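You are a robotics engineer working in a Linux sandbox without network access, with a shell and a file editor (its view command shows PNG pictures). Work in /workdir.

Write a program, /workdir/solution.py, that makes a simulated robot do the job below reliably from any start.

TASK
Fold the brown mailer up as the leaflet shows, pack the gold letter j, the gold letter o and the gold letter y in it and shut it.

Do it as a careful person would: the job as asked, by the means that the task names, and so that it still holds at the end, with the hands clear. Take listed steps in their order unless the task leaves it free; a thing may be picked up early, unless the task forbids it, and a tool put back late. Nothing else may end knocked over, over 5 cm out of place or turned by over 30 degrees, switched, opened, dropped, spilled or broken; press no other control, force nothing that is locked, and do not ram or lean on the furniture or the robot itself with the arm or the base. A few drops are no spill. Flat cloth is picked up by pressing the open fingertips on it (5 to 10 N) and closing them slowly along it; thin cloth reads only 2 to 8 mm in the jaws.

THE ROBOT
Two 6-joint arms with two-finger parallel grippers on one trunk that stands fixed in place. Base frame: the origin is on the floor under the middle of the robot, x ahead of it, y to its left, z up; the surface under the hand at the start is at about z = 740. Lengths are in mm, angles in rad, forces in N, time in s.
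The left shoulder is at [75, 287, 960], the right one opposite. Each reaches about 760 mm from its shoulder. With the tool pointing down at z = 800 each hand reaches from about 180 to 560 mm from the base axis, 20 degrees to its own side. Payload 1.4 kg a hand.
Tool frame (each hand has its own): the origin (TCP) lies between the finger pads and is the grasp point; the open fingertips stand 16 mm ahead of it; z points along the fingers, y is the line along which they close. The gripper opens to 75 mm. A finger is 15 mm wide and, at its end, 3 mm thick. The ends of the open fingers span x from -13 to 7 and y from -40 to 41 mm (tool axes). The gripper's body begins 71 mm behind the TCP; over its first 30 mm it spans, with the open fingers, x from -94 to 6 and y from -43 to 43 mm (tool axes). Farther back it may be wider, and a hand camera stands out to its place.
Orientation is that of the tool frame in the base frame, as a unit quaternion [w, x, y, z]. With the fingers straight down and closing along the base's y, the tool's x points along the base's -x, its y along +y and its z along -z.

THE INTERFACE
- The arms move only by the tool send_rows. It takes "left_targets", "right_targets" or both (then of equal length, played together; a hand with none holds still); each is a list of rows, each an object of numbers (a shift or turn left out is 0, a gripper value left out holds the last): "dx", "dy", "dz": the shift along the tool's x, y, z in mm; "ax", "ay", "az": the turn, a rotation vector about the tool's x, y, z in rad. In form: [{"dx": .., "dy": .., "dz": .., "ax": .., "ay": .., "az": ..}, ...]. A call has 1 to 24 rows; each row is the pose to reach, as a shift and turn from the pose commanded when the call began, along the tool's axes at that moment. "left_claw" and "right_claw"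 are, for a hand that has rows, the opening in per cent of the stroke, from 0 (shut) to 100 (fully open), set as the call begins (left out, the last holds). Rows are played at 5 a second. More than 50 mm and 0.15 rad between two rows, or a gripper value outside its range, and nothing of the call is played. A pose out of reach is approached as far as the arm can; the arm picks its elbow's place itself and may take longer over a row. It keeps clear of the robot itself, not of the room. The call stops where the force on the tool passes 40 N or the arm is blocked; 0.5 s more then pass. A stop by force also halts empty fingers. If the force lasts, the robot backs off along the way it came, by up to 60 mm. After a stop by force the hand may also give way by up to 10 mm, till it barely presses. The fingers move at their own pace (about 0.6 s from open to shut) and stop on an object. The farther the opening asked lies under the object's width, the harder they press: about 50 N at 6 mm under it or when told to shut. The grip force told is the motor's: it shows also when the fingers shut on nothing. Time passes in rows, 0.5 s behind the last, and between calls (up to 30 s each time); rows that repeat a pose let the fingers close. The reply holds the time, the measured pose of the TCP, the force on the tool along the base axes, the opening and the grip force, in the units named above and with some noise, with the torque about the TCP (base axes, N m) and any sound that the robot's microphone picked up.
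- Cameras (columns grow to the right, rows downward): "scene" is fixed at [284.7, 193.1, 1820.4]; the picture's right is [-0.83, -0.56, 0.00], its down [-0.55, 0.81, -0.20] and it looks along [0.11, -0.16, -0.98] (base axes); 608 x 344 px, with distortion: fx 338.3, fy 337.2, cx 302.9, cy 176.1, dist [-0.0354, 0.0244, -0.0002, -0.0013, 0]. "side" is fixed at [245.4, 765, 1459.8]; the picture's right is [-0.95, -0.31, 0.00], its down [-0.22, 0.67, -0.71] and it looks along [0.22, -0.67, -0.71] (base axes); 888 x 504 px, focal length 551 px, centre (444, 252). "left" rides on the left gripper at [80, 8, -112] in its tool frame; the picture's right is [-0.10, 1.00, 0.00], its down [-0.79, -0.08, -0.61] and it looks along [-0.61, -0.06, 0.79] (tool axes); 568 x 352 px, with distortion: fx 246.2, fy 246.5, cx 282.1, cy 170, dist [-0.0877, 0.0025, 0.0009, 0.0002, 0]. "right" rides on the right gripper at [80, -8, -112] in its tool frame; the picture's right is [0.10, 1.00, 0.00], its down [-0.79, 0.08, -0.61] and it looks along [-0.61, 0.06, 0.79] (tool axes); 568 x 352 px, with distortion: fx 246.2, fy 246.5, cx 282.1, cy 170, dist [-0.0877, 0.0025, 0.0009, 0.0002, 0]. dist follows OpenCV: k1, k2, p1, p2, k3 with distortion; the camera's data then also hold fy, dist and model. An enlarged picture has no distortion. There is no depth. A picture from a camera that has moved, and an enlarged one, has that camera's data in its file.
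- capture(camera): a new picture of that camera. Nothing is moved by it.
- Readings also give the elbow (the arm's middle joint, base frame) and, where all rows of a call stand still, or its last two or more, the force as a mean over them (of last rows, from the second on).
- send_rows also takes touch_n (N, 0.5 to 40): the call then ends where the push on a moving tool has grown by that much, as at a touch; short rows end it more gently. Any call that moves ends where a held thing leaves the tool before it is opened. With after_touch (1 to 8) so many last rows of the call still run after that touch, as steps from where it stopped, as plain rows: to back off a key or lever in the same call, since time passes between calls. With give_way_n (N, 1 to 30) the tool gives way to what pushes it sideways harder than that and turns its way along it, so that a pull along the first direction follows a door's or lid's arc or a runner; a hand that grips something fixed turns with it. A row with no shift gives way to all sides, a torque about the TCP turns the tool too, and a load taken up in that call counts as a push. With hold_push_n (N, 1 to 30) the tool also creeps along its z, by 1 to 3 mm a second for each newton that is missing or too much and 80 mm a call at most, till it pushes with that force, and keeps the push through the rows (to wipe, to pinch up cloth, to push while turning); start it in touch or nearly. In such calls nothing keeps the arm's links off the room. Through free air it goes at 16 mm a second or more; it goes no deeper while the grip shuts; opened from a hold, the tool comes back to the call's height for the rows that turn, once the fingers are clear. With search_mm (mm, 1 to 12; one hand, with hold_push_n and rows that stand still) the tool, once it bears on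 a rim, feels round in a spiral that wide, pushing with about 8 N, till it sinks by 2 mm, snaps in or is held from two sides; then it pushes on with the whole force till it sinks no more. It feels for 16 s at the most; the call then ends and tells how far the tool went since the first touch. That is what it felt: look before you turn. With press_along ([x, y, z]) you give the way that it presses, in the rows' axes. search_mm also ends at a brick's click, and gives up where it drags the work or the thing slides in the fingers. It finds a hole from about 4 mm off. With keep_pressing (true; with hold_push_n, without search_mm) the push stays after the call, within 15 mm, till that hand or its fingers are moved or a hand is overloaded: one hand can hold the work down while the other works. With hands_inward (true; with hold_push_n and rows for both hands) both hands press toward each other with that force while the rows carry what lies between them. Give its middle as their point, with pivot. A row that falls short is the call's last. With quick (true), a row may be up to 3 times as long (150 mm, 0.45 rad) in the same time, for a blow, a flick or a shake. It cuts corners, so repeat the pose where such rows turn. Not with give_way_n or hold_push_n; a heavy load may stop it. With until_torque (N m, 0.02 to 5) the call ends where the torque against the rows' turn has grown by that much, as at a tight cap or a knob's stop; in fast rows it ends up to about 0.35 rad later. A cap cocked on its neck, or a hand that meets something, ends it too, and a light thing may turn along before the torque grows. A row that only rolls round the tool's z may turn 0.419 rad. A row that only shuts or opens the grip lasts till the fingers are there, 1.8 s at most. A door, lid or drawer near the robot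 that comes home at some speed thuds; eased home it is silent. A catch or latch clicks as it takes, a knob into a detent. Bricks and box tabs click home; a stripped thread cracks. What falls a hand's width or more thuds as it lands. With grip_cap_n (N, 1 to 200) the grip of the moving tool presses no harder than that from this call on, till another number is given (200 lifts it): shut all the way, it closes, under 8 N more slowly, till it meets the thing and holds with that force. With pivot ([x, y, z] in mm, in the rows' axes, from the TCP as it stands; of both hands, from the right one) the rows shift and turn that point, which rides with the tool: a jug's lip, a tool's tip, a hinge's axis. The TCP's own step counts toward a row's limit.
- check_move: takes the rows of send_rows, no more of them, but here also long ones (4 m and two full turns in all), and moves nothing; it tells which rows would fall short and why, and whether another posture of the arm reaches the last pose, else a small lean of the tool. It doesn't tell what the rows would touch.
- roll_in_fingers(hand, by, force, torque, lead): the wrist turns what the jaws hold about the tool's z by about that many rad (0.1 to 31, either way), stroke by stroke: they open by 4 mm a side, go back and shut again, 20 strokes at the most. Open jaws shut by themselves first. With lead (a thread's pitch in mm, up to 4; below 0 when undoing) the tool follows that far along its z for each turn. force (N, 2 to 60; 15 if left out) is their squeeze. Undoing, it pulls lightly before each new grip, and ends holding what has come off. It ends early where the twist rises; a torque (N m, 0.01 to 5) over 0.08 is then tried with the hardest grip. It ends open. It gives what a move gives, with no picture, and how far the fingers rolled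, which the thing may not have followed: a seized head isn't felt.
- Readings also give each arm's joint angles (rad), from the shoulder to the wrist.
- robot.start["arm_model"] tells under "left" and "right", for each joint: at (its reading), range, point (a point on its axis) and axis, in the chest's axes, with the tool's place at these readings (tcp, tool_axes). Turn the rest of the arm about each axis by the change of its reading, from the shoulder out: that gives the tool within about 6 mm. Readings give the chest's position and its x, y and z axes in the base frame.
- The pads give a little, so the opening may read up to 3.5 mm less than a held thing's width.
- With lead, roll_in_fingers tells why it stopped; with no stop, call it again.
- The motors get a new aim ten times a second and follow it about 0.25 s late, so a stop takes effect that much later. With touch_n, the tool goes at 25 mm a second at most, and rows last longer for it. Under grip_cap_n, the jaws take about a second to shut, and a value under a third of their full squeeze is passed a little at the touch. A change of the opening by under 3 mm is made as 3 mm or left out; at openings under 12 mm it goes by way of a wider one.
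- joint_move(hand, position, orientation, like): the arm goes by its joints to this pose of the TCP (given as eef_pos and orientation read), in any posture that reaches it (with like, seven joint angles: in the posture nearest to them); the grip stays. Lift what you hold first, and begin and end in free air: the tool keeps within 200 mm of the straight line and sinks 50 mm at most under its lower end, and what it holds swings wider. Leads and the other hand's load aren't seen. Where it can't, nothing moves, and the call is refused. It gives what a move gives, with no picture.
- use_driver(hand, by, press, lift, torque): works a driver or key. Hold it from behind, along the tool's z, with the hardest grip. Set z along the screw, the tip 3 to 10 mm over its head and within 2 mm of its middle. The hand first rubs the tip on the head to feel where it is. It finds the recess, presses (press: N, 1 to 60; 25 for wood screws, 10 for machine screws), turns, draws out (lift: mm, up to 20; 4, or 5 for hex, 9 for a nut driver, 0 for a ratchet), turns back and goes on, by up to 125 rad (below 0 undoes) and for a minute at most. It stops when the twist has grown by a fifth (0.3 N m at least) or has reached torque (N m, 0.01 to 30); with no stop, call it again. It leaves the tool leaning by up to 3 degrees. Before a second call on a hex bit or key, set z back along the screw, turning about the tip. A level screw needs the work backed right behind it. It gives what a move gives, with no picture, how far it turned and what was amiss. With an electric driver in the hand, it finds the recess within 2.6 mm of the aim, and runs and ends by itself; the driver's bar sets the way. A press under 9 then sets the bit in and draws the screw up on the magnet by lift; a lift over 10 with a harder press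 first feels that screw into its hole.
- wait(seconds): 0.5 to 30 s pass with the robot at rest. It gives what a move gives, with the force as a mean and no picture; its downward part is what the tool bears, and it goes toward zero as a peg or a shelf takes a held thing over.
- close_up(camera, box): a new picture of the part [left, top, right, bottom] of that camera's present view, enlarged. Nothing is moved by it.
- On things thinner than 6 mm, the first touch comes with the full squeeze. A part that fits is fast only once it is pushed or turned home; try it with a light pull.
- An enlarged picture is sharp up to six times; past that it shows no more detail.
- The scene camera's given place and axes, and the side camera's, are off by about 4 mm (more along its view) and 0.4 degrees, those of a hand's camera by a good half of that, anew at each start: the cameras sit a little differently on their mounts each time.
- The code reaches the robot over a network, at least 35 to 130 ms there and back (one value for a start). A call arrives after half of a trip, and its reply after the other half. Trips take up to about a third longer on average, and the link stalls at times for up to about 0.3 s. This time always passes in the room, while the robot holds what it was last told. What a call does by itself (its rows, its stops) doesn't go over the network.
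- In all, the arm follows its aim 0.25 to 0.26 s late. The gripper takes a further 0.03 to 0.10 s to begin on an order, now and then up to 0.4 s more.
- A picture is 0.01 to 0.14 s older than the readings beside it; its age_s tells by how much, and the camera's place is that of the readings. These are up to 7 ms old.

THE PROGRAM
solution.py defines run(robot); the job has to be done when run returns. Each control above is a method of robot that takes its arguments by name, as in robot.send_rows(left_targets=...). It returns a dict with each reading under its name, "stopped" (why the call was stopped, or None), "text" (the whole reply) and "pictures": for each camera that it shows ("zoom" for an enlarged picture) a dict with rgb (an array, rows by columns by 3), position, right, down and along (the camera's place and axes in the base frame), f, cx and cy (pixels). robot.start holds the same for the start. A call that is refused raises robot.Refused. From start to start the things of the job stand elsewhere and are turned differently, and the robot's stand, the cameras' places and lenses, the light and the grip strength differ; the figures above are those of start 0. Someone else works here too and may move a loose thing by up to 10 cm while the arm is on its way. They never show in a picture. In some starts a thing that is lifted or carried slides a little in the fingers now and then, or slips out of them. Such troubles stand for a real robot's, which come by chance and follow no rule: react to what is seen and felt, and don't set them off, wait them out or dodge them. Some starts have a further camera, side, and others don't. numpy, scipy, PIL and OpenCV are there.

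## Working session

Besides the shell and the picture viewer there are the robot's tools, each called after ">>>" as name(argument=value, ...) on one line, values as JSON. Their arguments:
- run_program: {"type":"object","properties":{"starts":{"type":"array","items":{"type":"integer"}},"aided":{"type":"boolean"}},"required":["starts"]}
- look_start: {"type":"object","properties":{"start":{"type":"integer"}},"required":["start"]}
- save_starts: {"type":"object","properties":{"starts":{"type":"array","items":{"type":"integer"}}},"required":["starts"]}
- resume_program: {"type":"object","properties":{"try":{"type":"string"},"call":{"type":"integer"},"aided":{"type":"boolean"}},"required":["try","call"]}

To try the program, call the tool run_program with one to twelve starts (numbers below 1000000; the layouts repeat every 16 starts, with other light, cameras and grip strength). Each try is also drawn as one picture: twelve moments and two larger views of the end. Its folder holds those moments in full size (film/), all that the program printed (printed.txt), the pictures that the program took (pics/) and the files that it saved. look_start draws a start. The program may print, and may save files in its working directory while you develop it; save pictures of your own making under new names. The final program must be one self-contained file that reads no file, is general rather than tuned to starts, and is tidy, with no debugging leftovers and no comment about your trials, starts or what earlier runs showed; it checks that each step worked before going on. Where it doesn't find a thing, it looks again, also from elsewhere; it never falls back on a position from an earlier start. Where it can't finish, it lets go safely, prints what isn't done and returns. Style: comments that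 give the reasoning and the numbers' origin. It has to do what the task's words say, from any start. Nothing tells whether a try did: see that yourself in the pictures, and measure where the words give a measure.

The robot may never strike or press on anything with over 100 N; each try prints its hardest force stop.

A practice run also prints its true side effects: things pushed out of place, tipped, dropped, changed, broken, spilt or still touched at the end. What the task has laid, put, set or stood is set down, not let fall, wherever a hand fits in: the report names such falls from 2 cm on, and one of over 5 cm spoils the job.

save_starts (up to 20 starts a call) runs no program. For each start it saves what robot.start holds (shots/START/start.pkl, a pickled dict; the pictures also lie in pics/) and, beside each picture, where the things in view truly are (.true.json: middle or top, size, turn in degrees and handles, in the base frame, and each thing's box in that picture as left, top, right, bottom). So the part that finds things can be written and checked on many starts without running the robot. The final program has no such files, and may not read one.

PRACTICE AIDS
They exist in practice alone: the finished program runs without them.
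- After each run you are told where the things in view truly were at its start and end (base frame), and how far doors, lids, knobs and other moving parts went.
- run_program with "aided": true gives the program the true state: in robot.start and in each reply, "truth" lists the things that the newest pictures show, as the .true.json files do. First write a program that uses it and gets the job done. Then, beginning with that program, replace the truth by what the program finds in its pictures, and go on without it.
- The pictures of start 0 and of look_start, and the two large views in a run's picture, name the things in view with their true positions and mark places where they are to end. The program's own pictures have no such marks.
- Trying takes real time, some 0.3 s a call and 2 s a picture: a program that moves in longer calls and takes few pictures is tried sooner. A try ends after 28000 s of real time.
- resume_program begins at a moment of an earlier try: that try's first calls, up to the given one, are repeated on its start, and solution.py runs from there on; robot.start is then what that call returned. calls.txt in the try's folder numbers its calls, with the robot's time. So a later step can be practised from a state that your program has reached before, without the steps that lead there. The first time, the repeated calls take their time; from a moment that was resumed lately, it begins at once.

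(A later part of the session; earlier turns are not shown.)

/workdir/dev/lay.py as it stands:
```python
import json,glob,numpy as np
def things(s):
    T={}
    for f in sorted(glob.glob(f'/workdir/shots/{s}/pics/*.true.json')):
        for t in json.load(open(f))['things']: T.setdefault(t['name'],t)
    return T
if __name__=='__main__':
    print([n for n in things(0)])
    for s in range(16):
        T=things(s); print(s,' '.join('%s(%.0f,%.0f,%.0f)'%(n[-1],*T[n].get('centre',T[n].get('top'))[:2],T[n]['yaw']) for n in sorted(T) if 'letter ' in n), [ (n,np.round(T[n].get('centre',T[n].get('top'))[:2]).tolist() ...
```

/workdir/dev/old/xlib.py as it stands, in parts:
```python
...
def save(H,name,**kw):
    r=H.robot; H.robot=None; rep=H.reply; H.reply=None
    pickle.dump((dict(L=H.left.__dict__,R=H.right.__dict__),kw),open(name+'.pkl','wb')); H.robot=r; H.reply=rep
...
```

View /workdir/runs/061_start200/film.png

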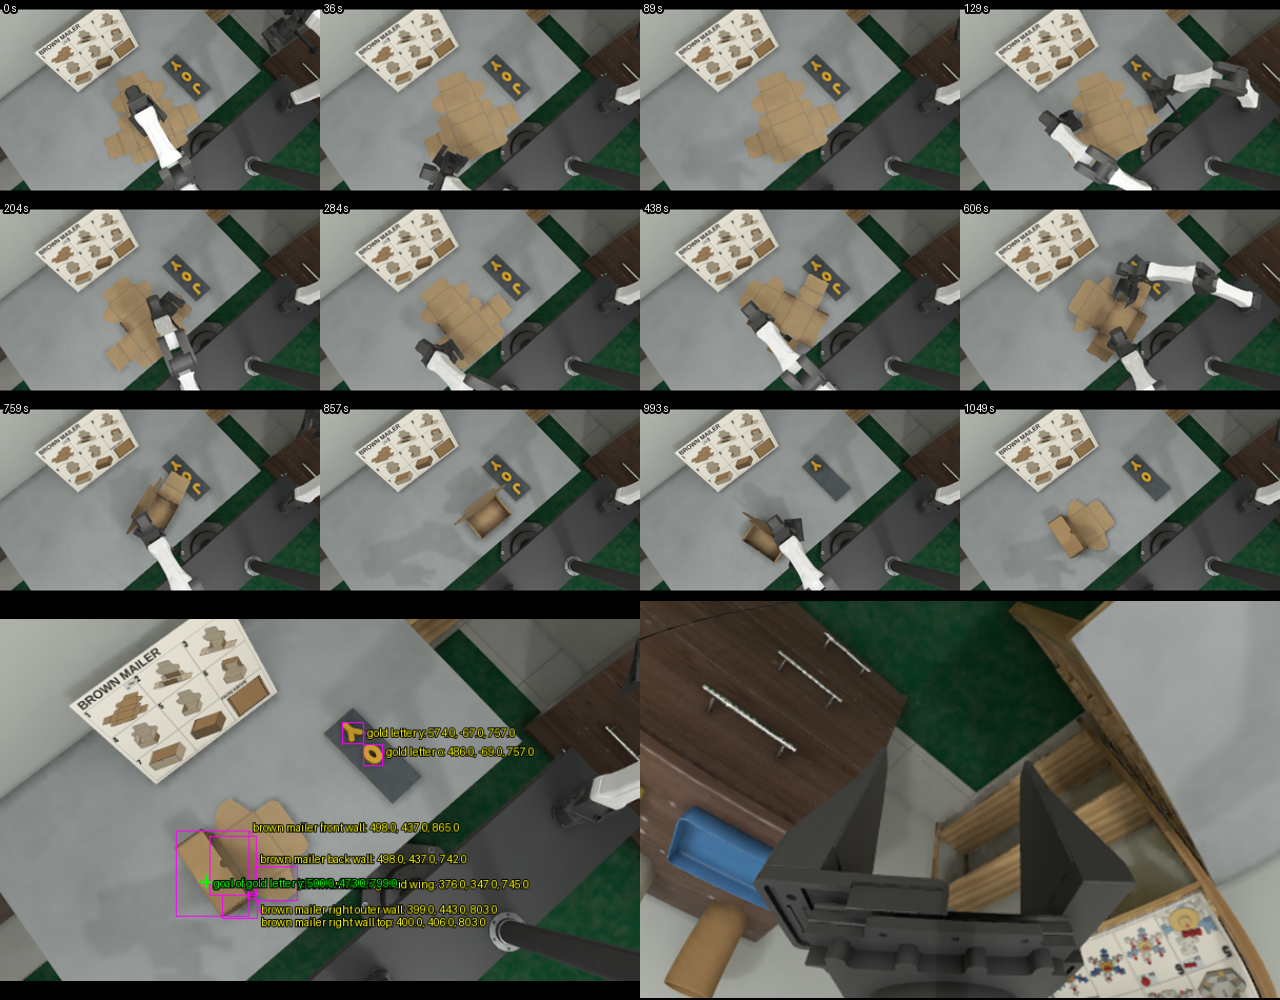

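```bash
cd /workdir/runs/061_start200; ls | head -20; ls pics | wc -l; ls pics | tail -30 | tr '\n' ' '; head -c 1500 calls.txt
```

```text
calls.txt
film
film.png
pics
printed.txt
solution.py
242
587_zoom.json 587_zoom.png 588_zoom.json 588_zoom.png 589_scene.json 589_scene.png 590_zoom.json 590_zoom.png 592_zoom.json 592_zoom.png 593_zoom.json 593_zoom.png 594_scene.json 594_scene.png 595_zoom.json 595_zoom.png 605_zoom.json 605_zoom.png 606_scene.json 606_scene.png 607_zoom.json 607_zoom.png 611_right.json 611_right.png 613_zoom.json 613_zoom.png 617_left.json 617_left.png 619_zoom.json 619_zoom.png 1 1.2 s joint_move
2 2.9 s joint_move
3 2.9 s capture
4 3.2 s close_up
5 4.4 s wait
6 4.5 s capture
7 9.8 s send_rows
8 10.8 s wait
9 10.9 s capture
10 16.7 s send_rows
11 17.7 s wait
12 17.8 s capture
13 20.9 s send_rows
14 22.0 s wait
15 22.0 s capture
16 25.8 s send_rows
17 26.8 s wait
18 26.9 s capture
19 31.2 s send_rows
20 32.3 s wait
21 32.4 s capture
22 35.4 s send_rows
23 36.4 s wait
24 36.5 s capture
25 41.1 s send_rows
26 42.1 s wait
27 42.2 s capture
28 45.2 s send_rows
29 45.3 s close_up
30 46.5 s wait
31 46.5 s capture
32 52.5 s send_rows
33 53.5 s wait
34 53.6 s capture
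35 57.7 s send_rows
36 58.8 s wait
37 58.8 s capture
38 62.5 s send_rows
39 63.6 s wait
40 63.6 s capture
41 66.2 s send_rows
42 67.3 s wait
43 67.3 s capture
44 71.8 s send_rows
45 72.8 s wait
46 72.9 s capture
47 76.5 s send_rows
48 77.6 s wait
49 77.7 s capture
50 82.2 s send_rows
51 83.2 s wait
52 83.3 s capture
53 89.0 s send_rows
54 89.1 s close_up
55 95.3 s send_rows
56 95.4 s close_up
57 97.4 s send_rows
58 101.3 s send_rows
59 101.4 s close_up
60 103.6 s send_rows
61 104.8 s send_rows
62 106.0 s send_rows
63 108.6 s send_rows
64 114.3 s send_rows
65 117.5 s send_rows
66 118.7 s send_rows
67 119.9 s send_rows
68 121.5 s send_rows
69 123.8 s send_rows
70 126.0 s send_rows
71 126.0 s close_up
72 129.1 s send_rows
73 131.9 s send_rows
74 134.5 s send_rows
75 136.0 s send_rows
76 141.3 s send_rows
77 144.7 s send_rows
78 144.8 s close_up
79 148.9 s send_rows
80 149.8 s send_rows
81 149.9 s c
```

```bash
cd /workdir/dev; cat > pm.py <<'EOF'
"""pm.py RUN from to cols height [kinds]: montage of a run's pictures by number"""
import sys, glob, os
from PIL import Image, ImageDraw
run, a, b, cols, h = sys.argv[1], int(sys.argv[2]), int(sys.argv[3]), int(sys.argv[4]), int(sys.argv[5])
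kinds = sys.argv[6].split(",") if len(sys.argv) > 6 else None
fs = [f for f in sorted(glob.glob(f"/workdir/runs/{run}/pics/*.png")) if os.path.basename(f)[:3].isdigit() and a <= int(os.path.basename(f)[:3]) <= b and (not kinds or any(k in os.path.basename(f) for k in kinds))]
w = int(h * 1.3)
rows = (len(fs) + cols - 1) // cols
M = Image.new("RGB", (cols * w, rows * h))
for i, f in enumerate(fs):
    im = Image.open(f).convert("RGB"); im.thumbnail((w, h))
    ImageDraw.Draw(im).text((2, 2), os.path.basename(f)[:-4], fill=(255, 0, 0))
    M.paste(im, (i % cols * w, i // cols * h))
M.save("/workdir/dev/m.png"); print(len(fs), M.size)
EOF
awk '$2>850' ../runs/061_start200/calls.txt | awk '{printf "%s:%s:%s ", $1,$2,substr($4,1,4)}'; echo; ls ../runs/061_start200/pics/*.png | sed 's/.*\///;s/.png//' | tail -45 | tr '\n' ' '
```

```text
482:856.3:send 483:856.4:clos 484:857.1:capt 485:857.2:clos 486:857.2:clos 487:857.3:clos 488:887.3:send 489:888.2:send 490:889.3:wait 491:889.4:capt 492:890.6:send 493:892.0:send 494:893.1:send 495:894.1:send 496:897.9:send 497:899.0:send 498:905.0:send 499:905.1:clos 500:906.3:send 501:907.8:send 502:909.0:send 503:910.0:send 504:911.1:send 505:912.9:send 506:920.1:send 507:921.3:send 508:927.3:send 509:928.7:send 510:929.9:send 511:929.9:clos 512:931.2:wait 513:931.3:capt 514:939.8:send 515:940.7:send 516:954.8:send 517:955.8:send 518:956.9:wait 519:956.9:capt 520:958.1:send 521:959.5:send 522:960.7:send 523:961.6:send 524:965.5:send 525:966.7:send 526:978.5:send 527:978.6:clos 528:979.1:clos 529:979.8:capt 530:979.9:clos 531:991.8:send 532:991.9:clos 533:992.5:clos 534:993.2:capt 535:993.3:clos 536:1000.5:send 537:1000.5:clos 538:1001.0:clos 539:1001.4:capt 540:1001.5:clos 541:1009.5:send 542:1011.3:send 543:1012.5:send 544:1013.6:send 545:1014.8:send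 546:1017.0:send 547:1018.7:send 548:1025.9:send 549:1026.8:send 550:1026.9:clos 551:1027.4:capt 552:1027.6:clos 553:1032.2:send 554:1033.3:send 555:1034.4:wait 556:1034.5:capt 557:1037.9:send 558:1038.1:clos 559:1043.1:send 560:1044.1:send 561:1045.1:wait 562:1045.2:capt 563:1049.1:send 564:1049.3:clos 
395_zoom 413_zoom 415_zoom 421_zoom 424_zoom 429_zoom 438_zoom 442_zoom 449_zoom 452_zoom 480_zoom 483_zoom 486_zoom 489_zoom 515_zoom 524_zoom 536_zoom 537_scene 538_zoom 539_zoom 540_zoom 544_right 553_zoom 565_zoom 567_left 574_left 582_zoom 583_zoom 584_scene 585_zoom 587_zoom 588_zoom 589_scene 590_zoom 592_zoom 593_zoom 594_scene 595_zoom 605_zoom 606_scene 607_zoom 611_right 613_zoom 617_left 619_zoom 
```

```bash
cd /workdir/dev; python3 pm.py 061_start200 536 595 6 190
```

```text
22 (1482, 760)
```

View /workdir/dev/m.png

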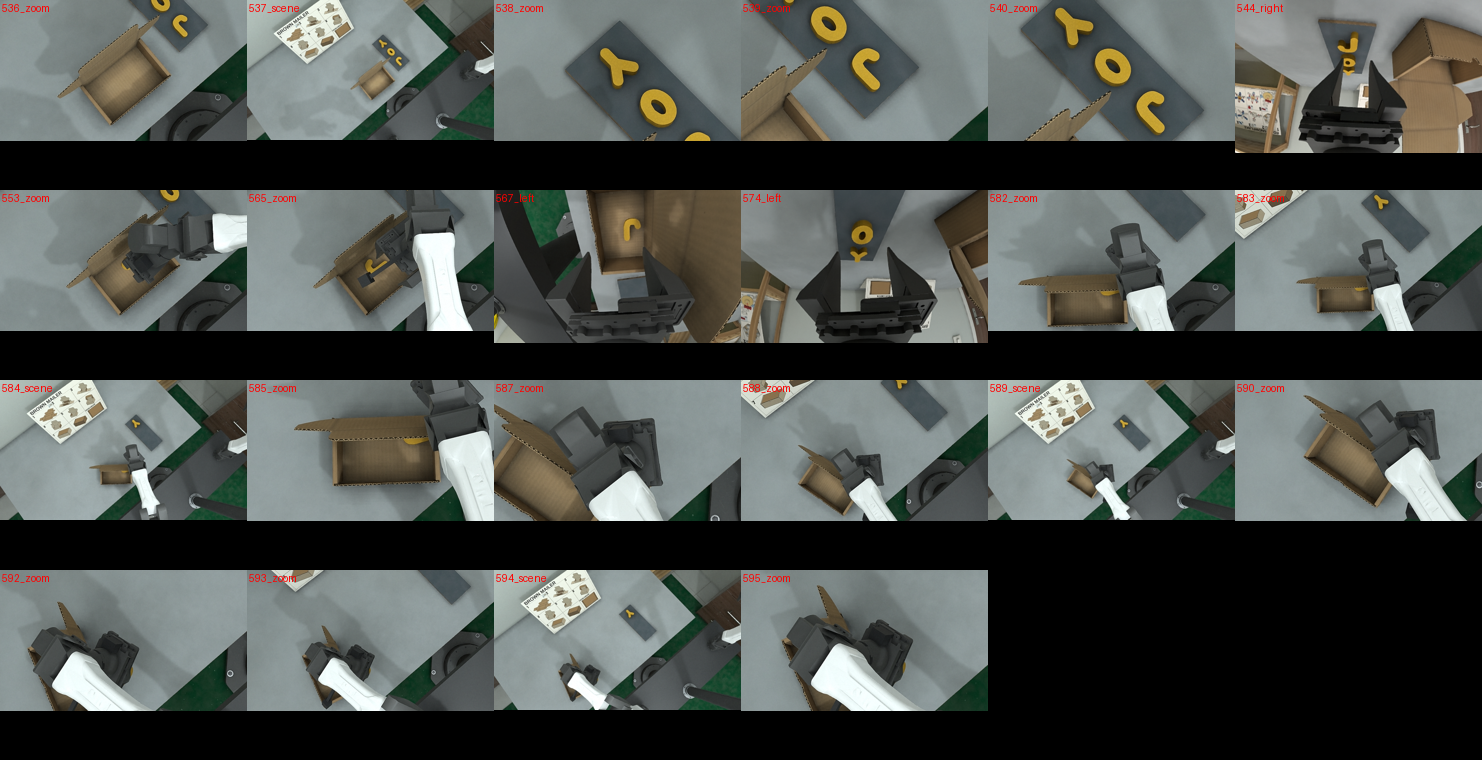

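```bash
cd /workdir/dev; for r in 204 206 200; do echo $r; ls ../runs/061_start$r/pics/*.png | sed 's/.*\///;s/.png//;s/_zoom/z/;s/_scene/S/;s/_left/L/;s/_right/R/' | tail -n +42 | tr '\n' ' '; echo; done; cat t17.py
```

```text
204
227z 233z 239z 242z 252z 257z 264z 268z 274z 277z 281z 288z 292z 298z 303z 309z 313z 324z 328z 335z 339z 340z 341S 342z 349z 350z 351S 352z 355z 359z 360z 361S 362z 368z 369z 373z 374z 375S 376z 382z 383z 384S 385z 389z 390z 391S 392z 409z 412z 418z 421z 425z 426z 427S 428z 437z 438z 439S 440z 444z 451z 453z 489z 492z 495z 496z 499z 500z 524z 532z 538z 541z 549z 552z 553z 556L 559S 560z 561z 562z 564z 572z 573S 574z 575z 576z 580R 589z 590z 591S 592z 605z 608z 609z 612L 614S 615z 616z 617z 619z 620z 629z 632z 633z 636L 638S 639z 640z 641z 643z 651z 652S 653z 654z 655z 659R 667z 668z 669S 670z 680z 683z 684z 687L 689S 690z 691z 692z 694z 695z 703z 704S 705z 706z 707z 711R 719z 720z 721S 722z 733z 736z 737z 740L 742S 743z 744z 745z 
206
233z 239z 245z 248z 258z 262z 270z 273z 280z 283z 287z 293z 298z 304z 308z 315z 319z 325z 329z 340z 344z 351z 355z 362z 364z 393z 395z 399z 400z 401S 402z 408z 409z 410S 411z 417z 419z 425z 428z 433z 442z 446z 453z 456z 469z 472z 479z 482z 486z 495z 499z 507z 509z 522z 526z 530z 531z 532S 533z 539z 545z 
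200
231z 236z 246z 250z 258z 261z 268z 271z 275z 281z 286z 292z 296z 303z 307z 313z 317z 328z 332z 339z 343z 350z 353z 354z 359z 360z 366z 367z 371z 372z 378z 379z 384z 390z 391z 395z 413z 415z 421z 424z 429z 438z 442z 449z 452z 480z 483z 486z 489z 515z 524z 536z 537S 538z 539z 540z 544R 553z 565z 567L 574L 582z 583z 584S 585z 587z 588z 589S 590z 592z 593z 594S 595z 605z 606S 607z 611R 613z 617L 619z 
from xlib import *
import lay
st=pickle.load(open('/workdir/shots/10/start.pkl','rb'))
class R: start=st
for s in map(int,sys.argv[1:]):
    W=Job(R); W.box=PACKING_PLACE; L=[]
    W.note=lambda t,*a,**k: L.append(t)
    W.letters={n:Letter(n,LETTERS[n],p) for n,p in tletters(lay.things(s).values()).items()}
    t=time.time(); slots=W.share_slots(list(LETTERS)); out=[]; packed=[]
    for n,slot in zip(LETTERS,slots):
        c,(_,arm,frame,w,lean,take),down,lying=W.plan_packing(n,slot,packed)
        h=apply(down,hand_points(w+10)); P=W.letters[n].points(lying)
        out.append('%s %s %.1f w%d at%s wall%.0f fing%.0f gap%.0f clr%s'%(n,arm.hand[0]+str(lean)+'/%d'%round(heading_of(inv(frame)@take@inv(pad_at(np.eye(4),lean)))),c,w,xyh(lying).astype(int),wall_clearance(h),gap_to(h[h[:,2]<22],packed),gap_to(P,packed)-STROKE,way_clear(Letter(n,LETTERS[n],lying))[:2].round().astype(int)))
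        packed.append(P)
    print(s,'%.0fs'%(time.time()-t),round(heading_of(W.letters['j'].place)),' | '.join(out))
    print('     ',' '.join(x[6:].replace(' ','') for x in L))
```

View /workdir/runs/061_start204/film.png

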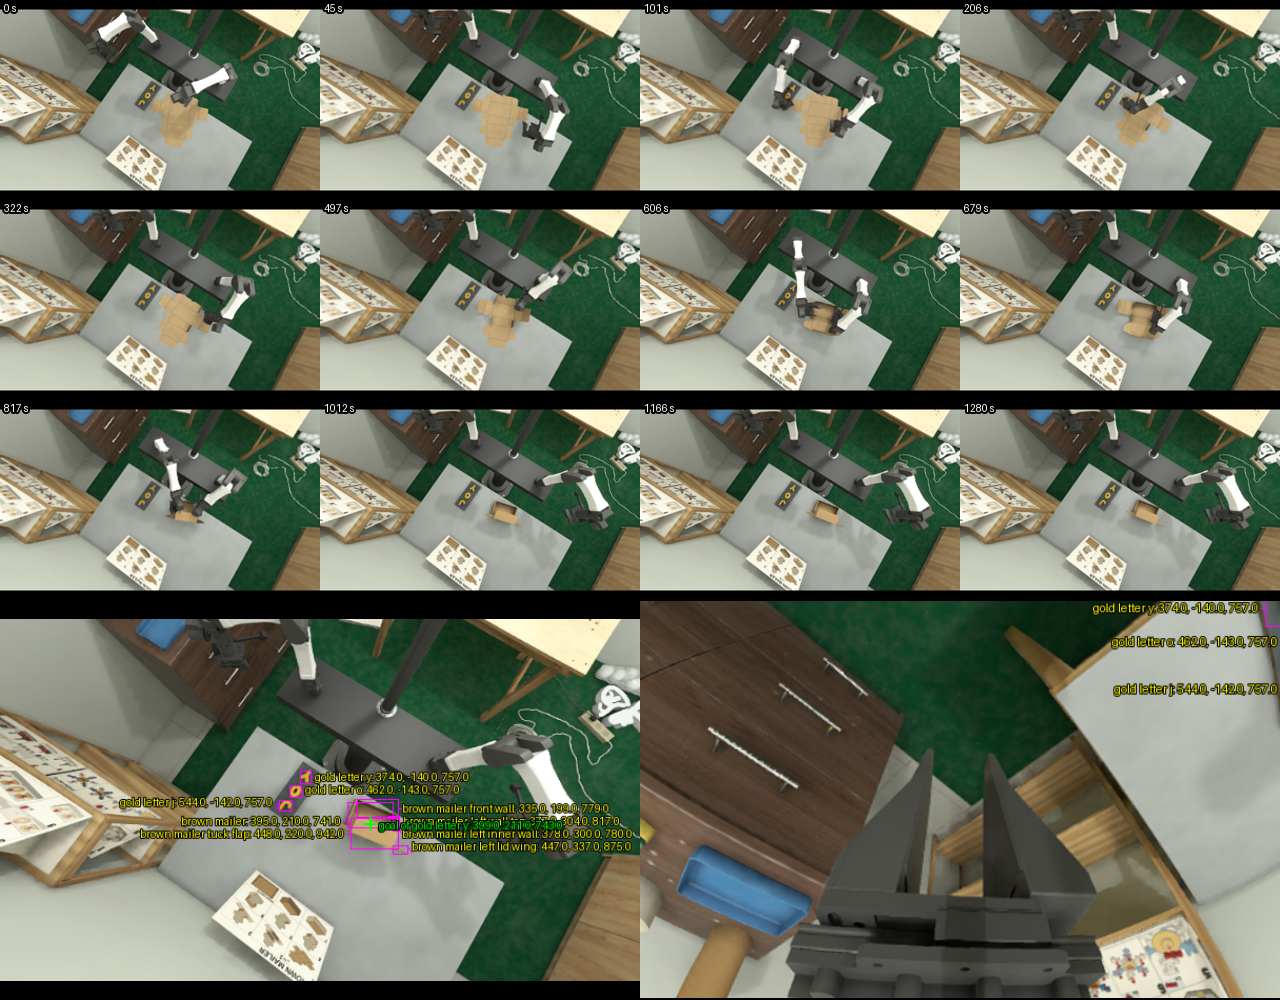

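```bash
cd /workdir/dev; python3 pm.py 061_start204 303 453 8 140 zoom
```

```text
40 (1456, 700)
```

View /workdir/dev/m.png

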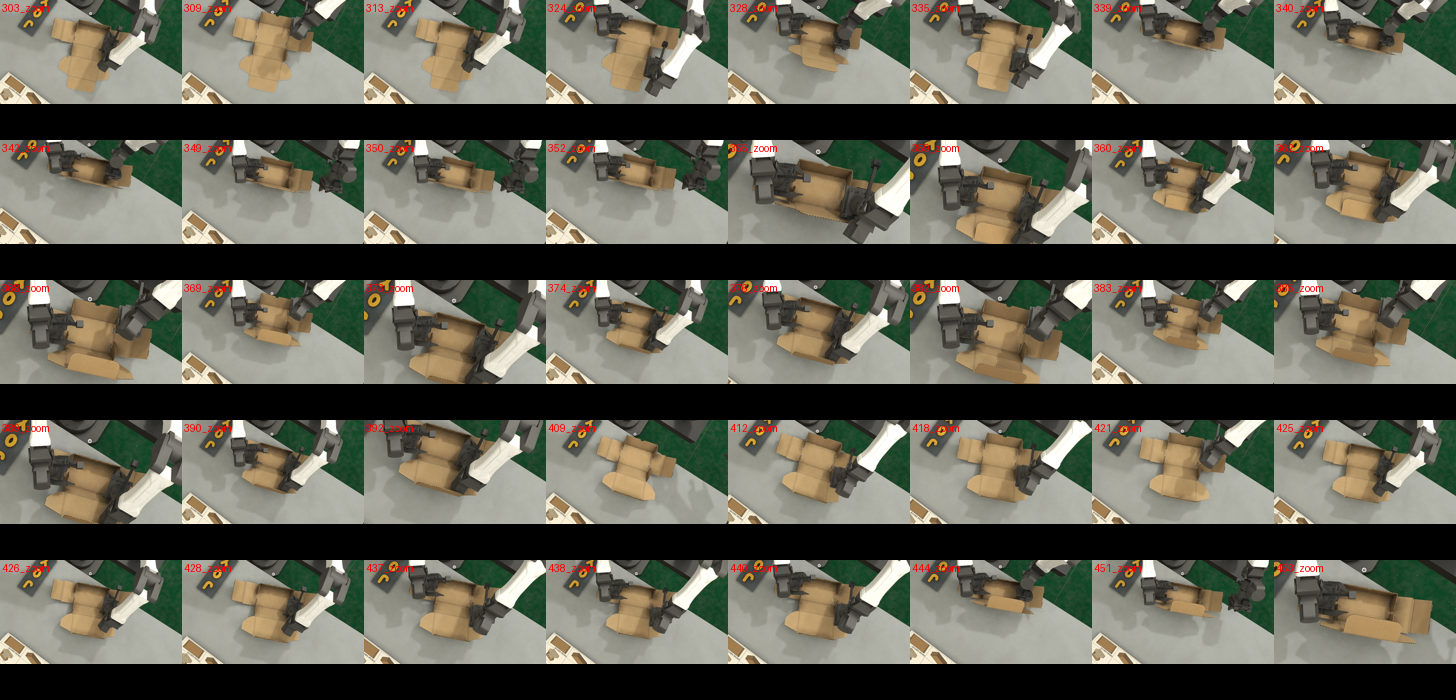

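```bash
cd /workdir/dev; python3 pm.py 061_start206 351 446 6 190 zoom; awk '$1>=322 && $1<=362' ../runs/061_start206/calls.txt | awk '{printf "%s:%s:%s ", $1,$2,substr($4,1,4)}'; grep -n "shot" xlib.py | head
```

```text
19 (1482, 760)
322:600.4:send 323:601.6:send 324:602.6:send 325:603.8:send 326:604.8:send 327:606.0:send 328:607.4:send 329:608.5:send 330:609.8:send 331:611.6:send 332:613.0:send 333:613.8:send 334:615.4:send 335:617.4:send 336:618.8:send 337:621.0:send 338:622.2:send 339:624.4:send 340:626.0:send 341:629.1:send 342:629.9:join 343:635.5:send 344:636.4:send 345:637.2:join 346:637.3:clos 347:644.2:send 348:644.2:clos 349:645.6:send 350:648.3:send 351:651.1:send 352:651.2:clos 353:651.8:clos 354:652.5:capt 355:652.7:clos 356:655.9:send 357:657.2:send 358:658.4:send 359:659.9:send 360:660.8:send 361:660.9:clos 362:661.7:clos 84:        pickle.dump(dict(kind=kind,call=W.calls,stage=W.stage,pic=p,camera=photo.camera,clear=cv2.imencode('.png',photo.clear)[1],truth=W.truth,G=W.G,box=W.box,angles=dict(W.angles),locked=set(W.locked)),open('shot%03d.pkl'%W.calls,'wb'))
```

View /workdir/dev/m.png

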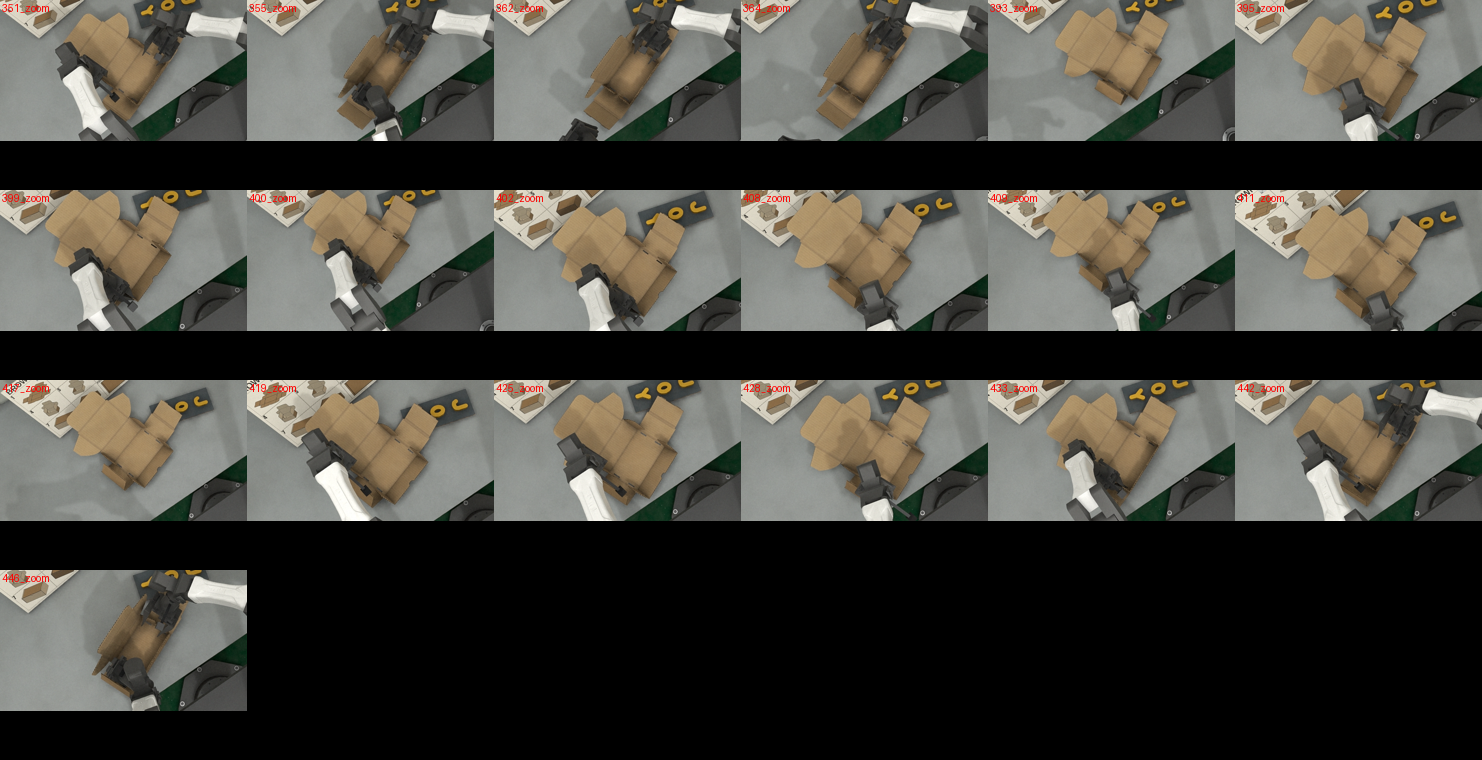

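```bash
cd /workdir/dev; python3 pm.py 061_start200 317 429 7 160 zoom; awk '$1>=270 && $1<=362' ../runs/061_start200/calls.txt | awk '{printf "%s:%s ", $1,substr($4,1,4)}'; cat xlib.py
```

```text
25 (1456, 640)
270:clos 271:send 272:send 273:send 274:clos 275:send 276:send 277:send 278:send 279:send 280:send 281:send 282:send 283:send 284:clos 285:send 286:send 287:send 288:clos 289:send 290:send 291:send 292:send 293:send 294:clos 295:send 296:send 297:send 298:clos 299:send 300:send 301:send 302:send 303:send 304:send 305:clos 306:send 307:send 308:clos 309:clos 310:send 311:send 312:send 313:clos 314:clos 315:send 316:send 317:send 318:send 319:send 320:clos 321:clos 322:send 323:send 324:send 325:clos 326:clos 327:send 328:send 329:send 330:send 331:send 332:clos 333:clos 334:send 335:send 336:send 337:clos 338:send 339:send 340:send 341:send 342:send 343:clos 344:clos 345:send 346:send 347:send 348:clos 349:send 350:send 351:send 352:send 353:send 354:send 355:send 356:send 357:send 358:send 359:send 360:send 361:send 362:send from k9_job import *  # DEV
import pickle, time, os, sys, traceback
np.set_printoptions(precision=1,suppress=True,linewidth=200)
NAME={'front wall':'front','back wall':'back','lid':'lid','tuck flap':'tuck','front ear':'front ear','back ear':'back ear','outer wall':'outer','wall top':'rim','inner wall':'inner','lid wing':'wing'}
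CODE={'front':'F','back':'B','lid':'Lid','tuck':'Tk','front ear':'fe','back ear':'be','outer':'o','rim':'t','inner':'i','wing':'w'}
def code(n): return CODE[n] if isinstance(n,str) else ('L' if n[1]>0 else 'R')+CODE[n[0]]
def tang(truth):
    A={}
    for t in truth or []:
        if 'now' in t:
            n=t['name'].replace('brown mailer ','')
            A[(NAME[n.split(' ',1)[1]],1 if n[0]=='l' else -1) if n.startswith(('left ','right ')) else NAME[n]]=t['now']
    return A
def tbox(truth):
    for t in truth or []:
        if t['name']=='brown mailer': return station(*t['centre'][:2],t['yaw']+90),t['tilt']
    return None,None
def tletters(truth): return {t['name'][-1]:pose(np.array(t['centre'])-[0,0,8],rz(t['yaw']*DEG)) for t in truth or [] if 'gold letter' in t['name']}
def diff(a,b): return untwist(inv(a)@b)[[0,1,5]]*[1,1,57.3]
def xyh(b): return np.r_[b[:2,3],heading_of(b)].round()
def extra(r):
    known=('time_s','left_eef','left_ori','left_wrist','left_ft','left_wid','left_grasp','left_joint a','left_elbow','right_eef','right_ori','right_wrist','right_ft','right_wid','right_grasp','right_joint a','right_elbow','chest','left joints allow','right joints allow','left_mean','right_mean')
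    return ' | '.join(l for l in r['text'].split('\n') if l and not l.startswith(known))
def start_variant(robot): return round(robot.start['left_eef_pos'][0]*10)%2
KEEP=('box','angles','locked','scene_error','ear_place','G','calls')
class DevJob(Job):
    def __init__(W,robot,saved=None):
        W.calls=0; W.last='left'; W.dry=getattr(robot,'dry',0) is True; W.truth=None; W.G=None; W.stage=''; W.quiet=('grip','hold','scooped','free','pinch'); W.out=open('log.txt','w',buffering=1); W.time=0
        start=saved['start'] if saved else robot.start
        class Count:
            def __getattr__(s,n):
                if n=='start': return start
                f=getattr(robot,n)
                if not callable(f) or n=='Refused': return f
                def g(**k):
                    W.calls+=1; r=f(**k); W.time=r.get('time_s',W.time)
                    for h in('left','right'):
                        if h+'_targets' in k: W.last=h
                    if 'heard' in r or r['stopped'] or 'out of reach' in r['text'] or 'leant' in r['text']: W.log(' *',re.sub(r'stops so far[^|]*','',extra(r))[:200],[f.name for f in traceback.extract_stack()][-6:-3] if r['stopped'] or 'leant' in r['text'] else '')
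                    if r.get('truth'): W.truth=r['truth']
                    return r
                return g
        super().__init__(Count()); W.note=W.devnote; W.hands.reply=robot.start
        if saved:
            W.__dict__.update(saved['job']); W.packed={n:Letter(*a) for n,a in saved['packed'].items()}
            for a in(W.left,W.right): a.__dict__.update(saved['arms'][a.hand])
        if W.dry: robot.work=W; globals()['expect']=lambda *a: None
        if W.dry and os.environ.get('CARD'): W.bearing=lambda arm,tool,*a,**k: tool
    def log(W,*a): print(W.calls,*a,file=W.out)
    def keep(W,name):
        pickle.dump(dict(start={k:v for k,v in W.robot.start.items()},job={k:getattr(W,k) for k in KEEP},packed={n:(l.name,l.line,l.place) for n,l in W.packed.items()},
            arms={a.hand:{**a.__dict__,'sightings':[]} for a in(W.left,W.right)}),open('%s_%d.pkl'%(name,W.calls),'wb'))
        W.log('== kept',name,'t=%.0f'%W.time,W.tstate(W.truth))
    def tstate(W,truth,names=None):
        b,tilt=tbox(truth); A=tang(truth)
        return ('box%s t%.0f '%(xyh(b if W.G is None else W.G@b),tilt) if b is not None and (names is None or 'box' in names) else '')+' '.join('%s=%.0f'%(code(n),a) for n,a in A.items() if (abs(a)>3 if names is None else n in names))
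    def devnote(W,tag,*names,arm=None,fit=None,found=None,**k):
        if tag=='travel':
            if k['room']<0 or k['tried']>25: W.log(' travel tight',{a:round(float(b)) for a,b in k.items()}); W.dry and print(W.stage,'travel tight',k,file=sys.stderr)
        elif tag=='look':
            b=tbox(W.truth)[0]
            if b is not None and W.G is None: W.G=W.box@inv(b); W.log('frame',diff(b,W.box))
            e=diff(W.G@b,W.box) if b is not None else np.zeros(3); m=diff(k['before'],W.box)
            if np.abs(e).max()>2 or np.abs(m).max()>3 or fit.share<.85: W.log(' look moved',m,'err',e,'share %.2f'%fit.share,fit.points)
        elif tag=='survey':
            A=tang(W.truth); W.log('survey',xyh(W.box),' '.join('%s=%.0f/%.0f'%(code(n),W.angles[n],A.get(n,np.nan)) for n in names))
        elif tag=='sighting': W.log('sighting',arm.hand,'%.2f'%fit.share,fit.points,untwist(inv(W.box)@fit.box)*[1,1,1,57,57,57])
        elif found is not None:
            T=tletters(W.truth); G=np.eye(4) if W.G is None else W.G
            W.log(tag,' '.join('%s %.2f %s e%s'%(n,l.score,xyh(inv(W.box)@l.place) if tag=='inside' else xyh(l.place),(xyh(l.place)-xyh(G@T[l.name])) if l.name in T else '?') for n,l in found.items()),
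                  {n:apply(inv(W.box)@G,p[:3,3]).round().tolist() for n,p in T.items()} if tag=='inside' else '')
        elif tag=='tips':
            a=W.left; T=W.where(a); W.tips=getattr(W,'tips',[])+['%.1f/%.1f v%.0f w%.0f F%.0f,%.0f;'%(*[apply(T,[6,s*names[0][1]*a.width/2,16])[2] for s in(1,-1)],apply(T,[6,names[0][1]*a.width/2,16])[1]*names[0][1]-(SIDE_END if names[0][0]=='inner' else EAR_END),a.width,*((W.box[:3,:3].T@a.force)[1:]*[names[0][1],1]))]
            if len(W.tips)==3: W.log('tips',*W.tips); W.tips=[]
        elif tag.startswith('seat'):
            a=getattr(W.hands,W.last); T=W.where(a); A=tang(W.hands.reply.get('truth')); s=names[0]
            W.log(tag,a.hand[0],apply(T,[0,0,16]).round(),'bank %.0f'%(s*np.degrees(np.arctan2(T[1,2],-T[2,2]))),'F',(W.box[:3,:3].T@a.force).round(),'w',a.width,'%.1f %.1f %.1f'%tuple(A.get((n,s),np.nan) for n in('outer','rim','inner')),'t%.0f'%(tbox(W.hands.reply.get('truth'))[1] or 0))
        elif tag not in W.quiet:
            a=arm or getattr(W.hands,W.last)
            W.log(tag,a.hand[0],apply(W.where(a),[0,0,16]).round(),'F',(W.box[:3,:3].T@a.force).round(),'w',a.width,W.tstate(W.hands.reply.get('truth'),names))
    def record(W,photo,kind):
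        if W.dry: return photo
        p=dict(photo.picture); p['rgb']=cv2.imencode('.png',p['rgb'])[1]
        pickle.dump(dict(kind=kind,call=W.calls,stage=W.stage,pic=p,camera=photo.camera,clear=cv2.imencode('.png',photo.clear)[1],truth=W.truth,G=W.G,box=W.box,angles=dict(W.angles),locked=set(W.locked)),open('shot%03d.pkl'%W.calls,'wb'))
        return photo
    def scene_photo(W,points=None): return W.record(super().scene_photo(points),'scene' if points is None else 'zoom')
    def hand_photo(W,arm): return W.record(super().hand_photo(arm),arm.hand)
    def retreat(W):
        W.log('!! retreat',repr(sys.exc_info()[1]),[f.name for f in traceback.extract_tb(sys.exc_info()[2])][1:5],W.tstate(W.truth)); super().retreat()
class DryJob(DevJob):
    def look(W,*n): return 0
    def survey(W,*n): W.park(W.right,W.left)
    def locate(W):
        import lay; W.box=tbox(lay.things(int(os.environ.get('START',10))).values())[0]
        for a in(W.right,W.left): W.hands.jump(a,parking_place(a))
        for a in(W.left,W.right):
            V=W.calibration_views(a); print(a.hand,len(V),np.ptp([inverse(a.side,t)[0] for t in V],axis=0).round(1))
            for t in V: W.travel(a,inv(W.box)@t)
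            W.park(a)
    def find_letters(W,names):
        import lay; W.park(W.left,W.right); return {n:Letter(n,LETTERS[n],p) for n,p in tletters(lay.things(int(os.environ.get('START',10))).values()).items() if n in names}
    def see_letter(W,arm,l): l.score=1; return l
    def seen_angles(W,*a): return dict.fromkeys(super().seen_angles(*a),90)
    def look_inside(W): super().look_inside(); return {}
    def hand_photo(W,arm):
        p=W.robot.start['pictures'][arm.hand]; ph=Photo(p,arm.tool@arm.mount,W.casts[arm.hand]); ph.hide(finger_parts(arm.tool,arm.width)); return ph
def dev_run(robot,path=None,first=0,last=9,cls=DevJob):
    W=(DryJob if getattr(robot,'dry',0) is True else cls)(robot,path and pickle.load(open(path,'rb')))
    try:
        if not path: W.locate(); W.keep('cal')
        for what,action,check in W.steps()[1:][first:last]:
            W.stage=action.__name__; W.attempt(what,action,check); W.keep(W.stage)
    except (Unfinished,Setback,robot.Refused) as e:
        with contextlib.suppress(Setback,robot.Refused): W.retreat()
        print('STOPPED',W.calls,W.stage,repr(e)); W.log('STOPPED',repr(e))
    else: print('DONE',W.calls,W.time); W.log('DONE')
    return W
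```

View /workdir/dev/m.png

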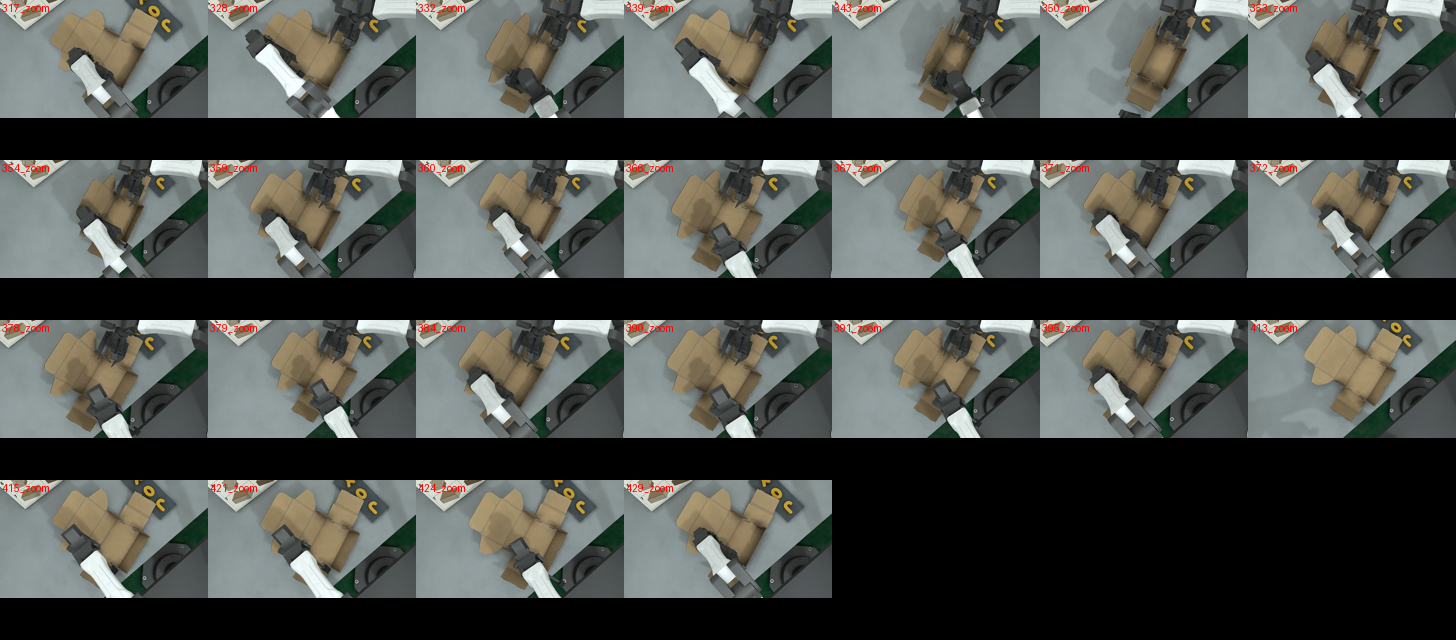

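```bash
cd /workdir/dev; grep -n "sample(" old/061pre/k*.py | grep -v "def sample" | cut -c1-170 | grep -i "outside\|, 1)\|, 1.0)" ; python3 - <<'EOF'
from PIL import Image
ims=[Image.open(f'/workdir/runs/061_start{r}/pics/{n}_zoom.png') for r,n in((200,350),(204,349),(206,362))]
print([i.size for i in ims])
cr=[ims[0].crop((180,0,608,344)) ,ims[1].crop((60,0,520,260)),ims[2].crop((100,0,520,344))] if ims[0].size[0]==608 else ims
M=Image.new('RGB',(1500,480))
for k,i in enumerate(cr):
    s=min(500/i.size[0],480/i.size[1]); M.paste(i.resize((int(i.size[0]*s),int(i.size[1]*s)),Image.LANCZOS),(k*500,0))
M.save('m.png')
EOF
grep -h "seen .* \|helper off\|both held" ../runs/060_start*/log.txt | grep -v "^[0-9]* seen [jb]" | grep -A1 "helper off" | cut -c1-120 | head -40
```

```text
old/061pre/k3_vision.py:121:    brown, grey, clear = (np.mean([sample(layer, lines + k * across[:, None, ::-1] * [1, -1]) for k in (-1, 0, 1)], 0)
[(608, 346), (608, 346), (608, 346)]
307 helper off l [ 43. 248. 159.] F [ 1. -0. -0.] w 30.2 box[400. 185.  22.] t0 B=87 F=89 Lid=-0
308   seen 88 87 l [ 43. 249. 159.] F [ 1. -0. -0.] w 30.2 
--
334 helper off l [ 41. 245. 161.] F [-2. -1. -2.] w 30.4 box[388. 191.  21.] t0 B=85 F=87 Lid=-0
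335   seen 101 84 l [ 42. 245. 161.] F [-2. -1. -2.] w 30.4 
--
321 helper off l [ 38. 244. 156.] F [ 1. -1. -2.] w 30.2 box[405. 191.  20.] t0 F=87 B=89 Lid=0
322   seen 90 88 l [ 37. 244. 156.] F [ 2. -1. -2.] w 30.2 
--
302 helper off l [ 41. 245. 158.] F [-2. -0. -1.] w 30.0 box[387. 198.  22.] t0 B=89 F=89 Lid=-0
303   seen 100 89 l [ 40. 243. 158.] F [-2. -0. -1.] w 30.0 
--
292 helper off l [ 35. 245. 156.] F [ 1. -1.  0.] w 30.4 box[402. 187.  25.] t0 B=86 F=87 Lid=-0
293   seen 92 85 l [ 35. 245. 156.] F [ 1. -1.  0.] w 30.4 
--
360 helper off l [ 40. 247. 156.] F [-2. -1. -1.] w 30.1 box[398. 195.  21.] t0 F=88 B=89 Lid=-0
361   seen 96 89 l [ 41. 247. 156.] F [-2. -1. -1.] w 30.1 
--
394 helper off l [ 41. 243. 162.] F [2. 1. 0.] w 30.0 box[392. 190.  17.] t0 F=88 B=88 Lid=-1
395   seen 88 88 l [ 40. 244. 162.] F [2. 1. 0.] w 30.0 
--
303 helper off l [ 35. 253. 153.] F [ 3.  1. -0.] w 30.2 box[406. 196.  24.] t0 B=86 F=85 Lid=-0
304   seen 92 85 l [ 36. 253. 153.] F [ 3.  1. -0.] w 30.2 
--
294 helper off l [ 43. 244. 160.] F [-1.  0. -1.] w 30.4 box[402. 184.  22.] t0 B=87 F=87 Lid=-0
295   seen 87 87 l [ 43. 244. 160.] F [-1.  0. -1.] w 30.4 
--
302 helper off l [ 38. 249. 151.] F [ 0. -0. -1.] w 30.3 box[387. 191.  21.] t0 F=90 B=88 Lid=-0
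303   seen 90 84 l [ 39. 250. 151.] F [ 0. -0. -1.] w 30.3 
--
289 helper off l [ 42. 247. 161.] F [-2. -1.  1.] w 30.4 box[390. 193.  19.] t0 F=88 B=88 Lid=-0
290   seen 104 88 l [ 42. 247. 161.] F [-2. -1.  1.] w 30.4 
--
369 helper off l [ 43. 243. 157.] F [ 0. -1. -0.] w 30.0 box[402. 195.  22.] t0 F=89 B=88 Lid=-0
370   seen 89 88 l [ 43. 244. 157.] F [ 0. -1. -0.] w 30.0 
```

View /workdir/dev/m.png

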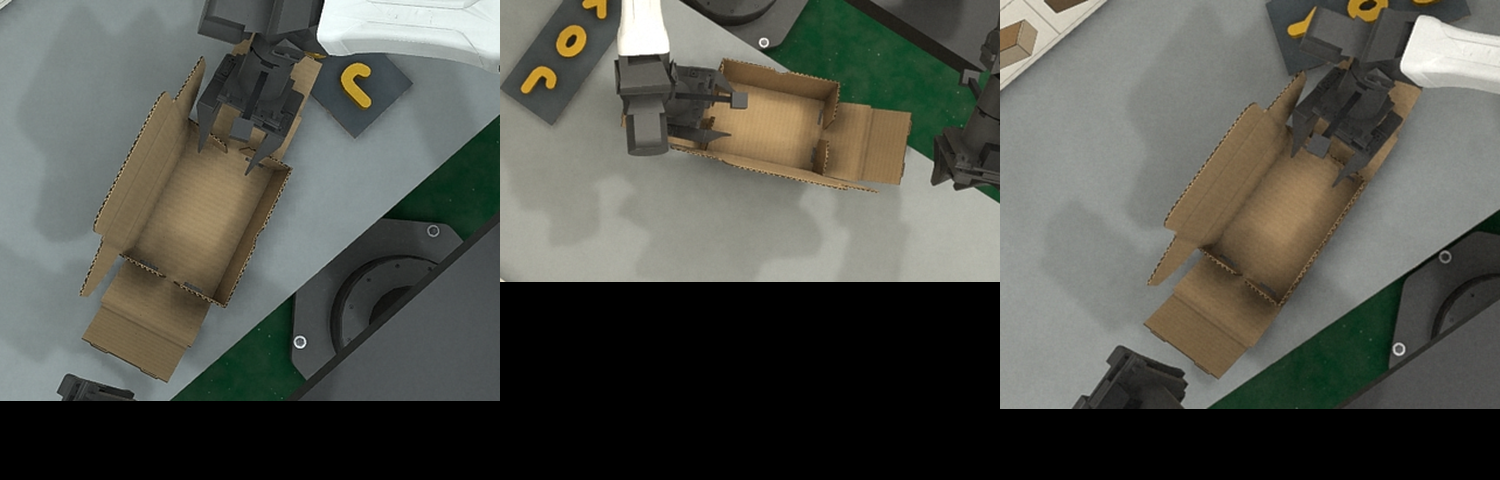

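```bash
cd /workdir/dev; python3 t17.py 8 1 14 2>&1 | cut -c1-330
```

```text
8 25s 93 j r33/0 1.8 w15 at[-11 -50  90] wall13 fing50 gap42 clr[0 0] | o r40/0 2.9 w48 at[25  4 60] wall13 fing7 gap17 clr[0 0] | y r33/0 2.6 w15 at[-1 52 90] wall14 fing5 gap16 clr[ 0 -1]
      (48,0,-48)[3.33.32.9] (48,-48,0)[3.36.13.2] (0,48,-48)[0.92.94.6] (0,-48,48)[0.96.52.] (-48,48,0)[1.82.43.8] (-48,0,48)[1.82.92.6]
1 24s 97 j r46/15 3.3 w15 at[  7 -46  90] wall13 fing50 gap42 clr[0 0] | o r15/0 1.9 w45 at[-7 48 90] wall11 fing36 gap50 clr[0 0] | y r40/0 3.3 w15 at[17  0 90] wall13 fing6 gap3 clr[0 0]
      (48,0,-48)[5.12.24.5] (48,-48,0)[5.16.22.9] (0,48,-48)[2.58.94.4] (0,-48,48)[2.512.14.3] (-48,48,0)[3.31.93.3] (-48,0,48)[3.36.7.5]
14 21s 165 j r25/0 0.5 w15 at[  26    1 -180] wall14 fing50 gap42 clr[0 0] | o r25/0 3.0 w48 at[-17  48 120] wall10 fing9 gap14 clr[4 0] | y r46/-15 4.0 w15 at[ -1 -52  90] wall11 fing6 gap17 clr[0 0]
      (48,0,-48)[3.22.66.8] (48,-48,0)[3.25.63.4] (0,48,-48)[0.53.4.] (0,-48,48)[0.511.84.5] (-48,48,0)[1.31.94.7] (-48,0,48)[1.35.27.8]
```

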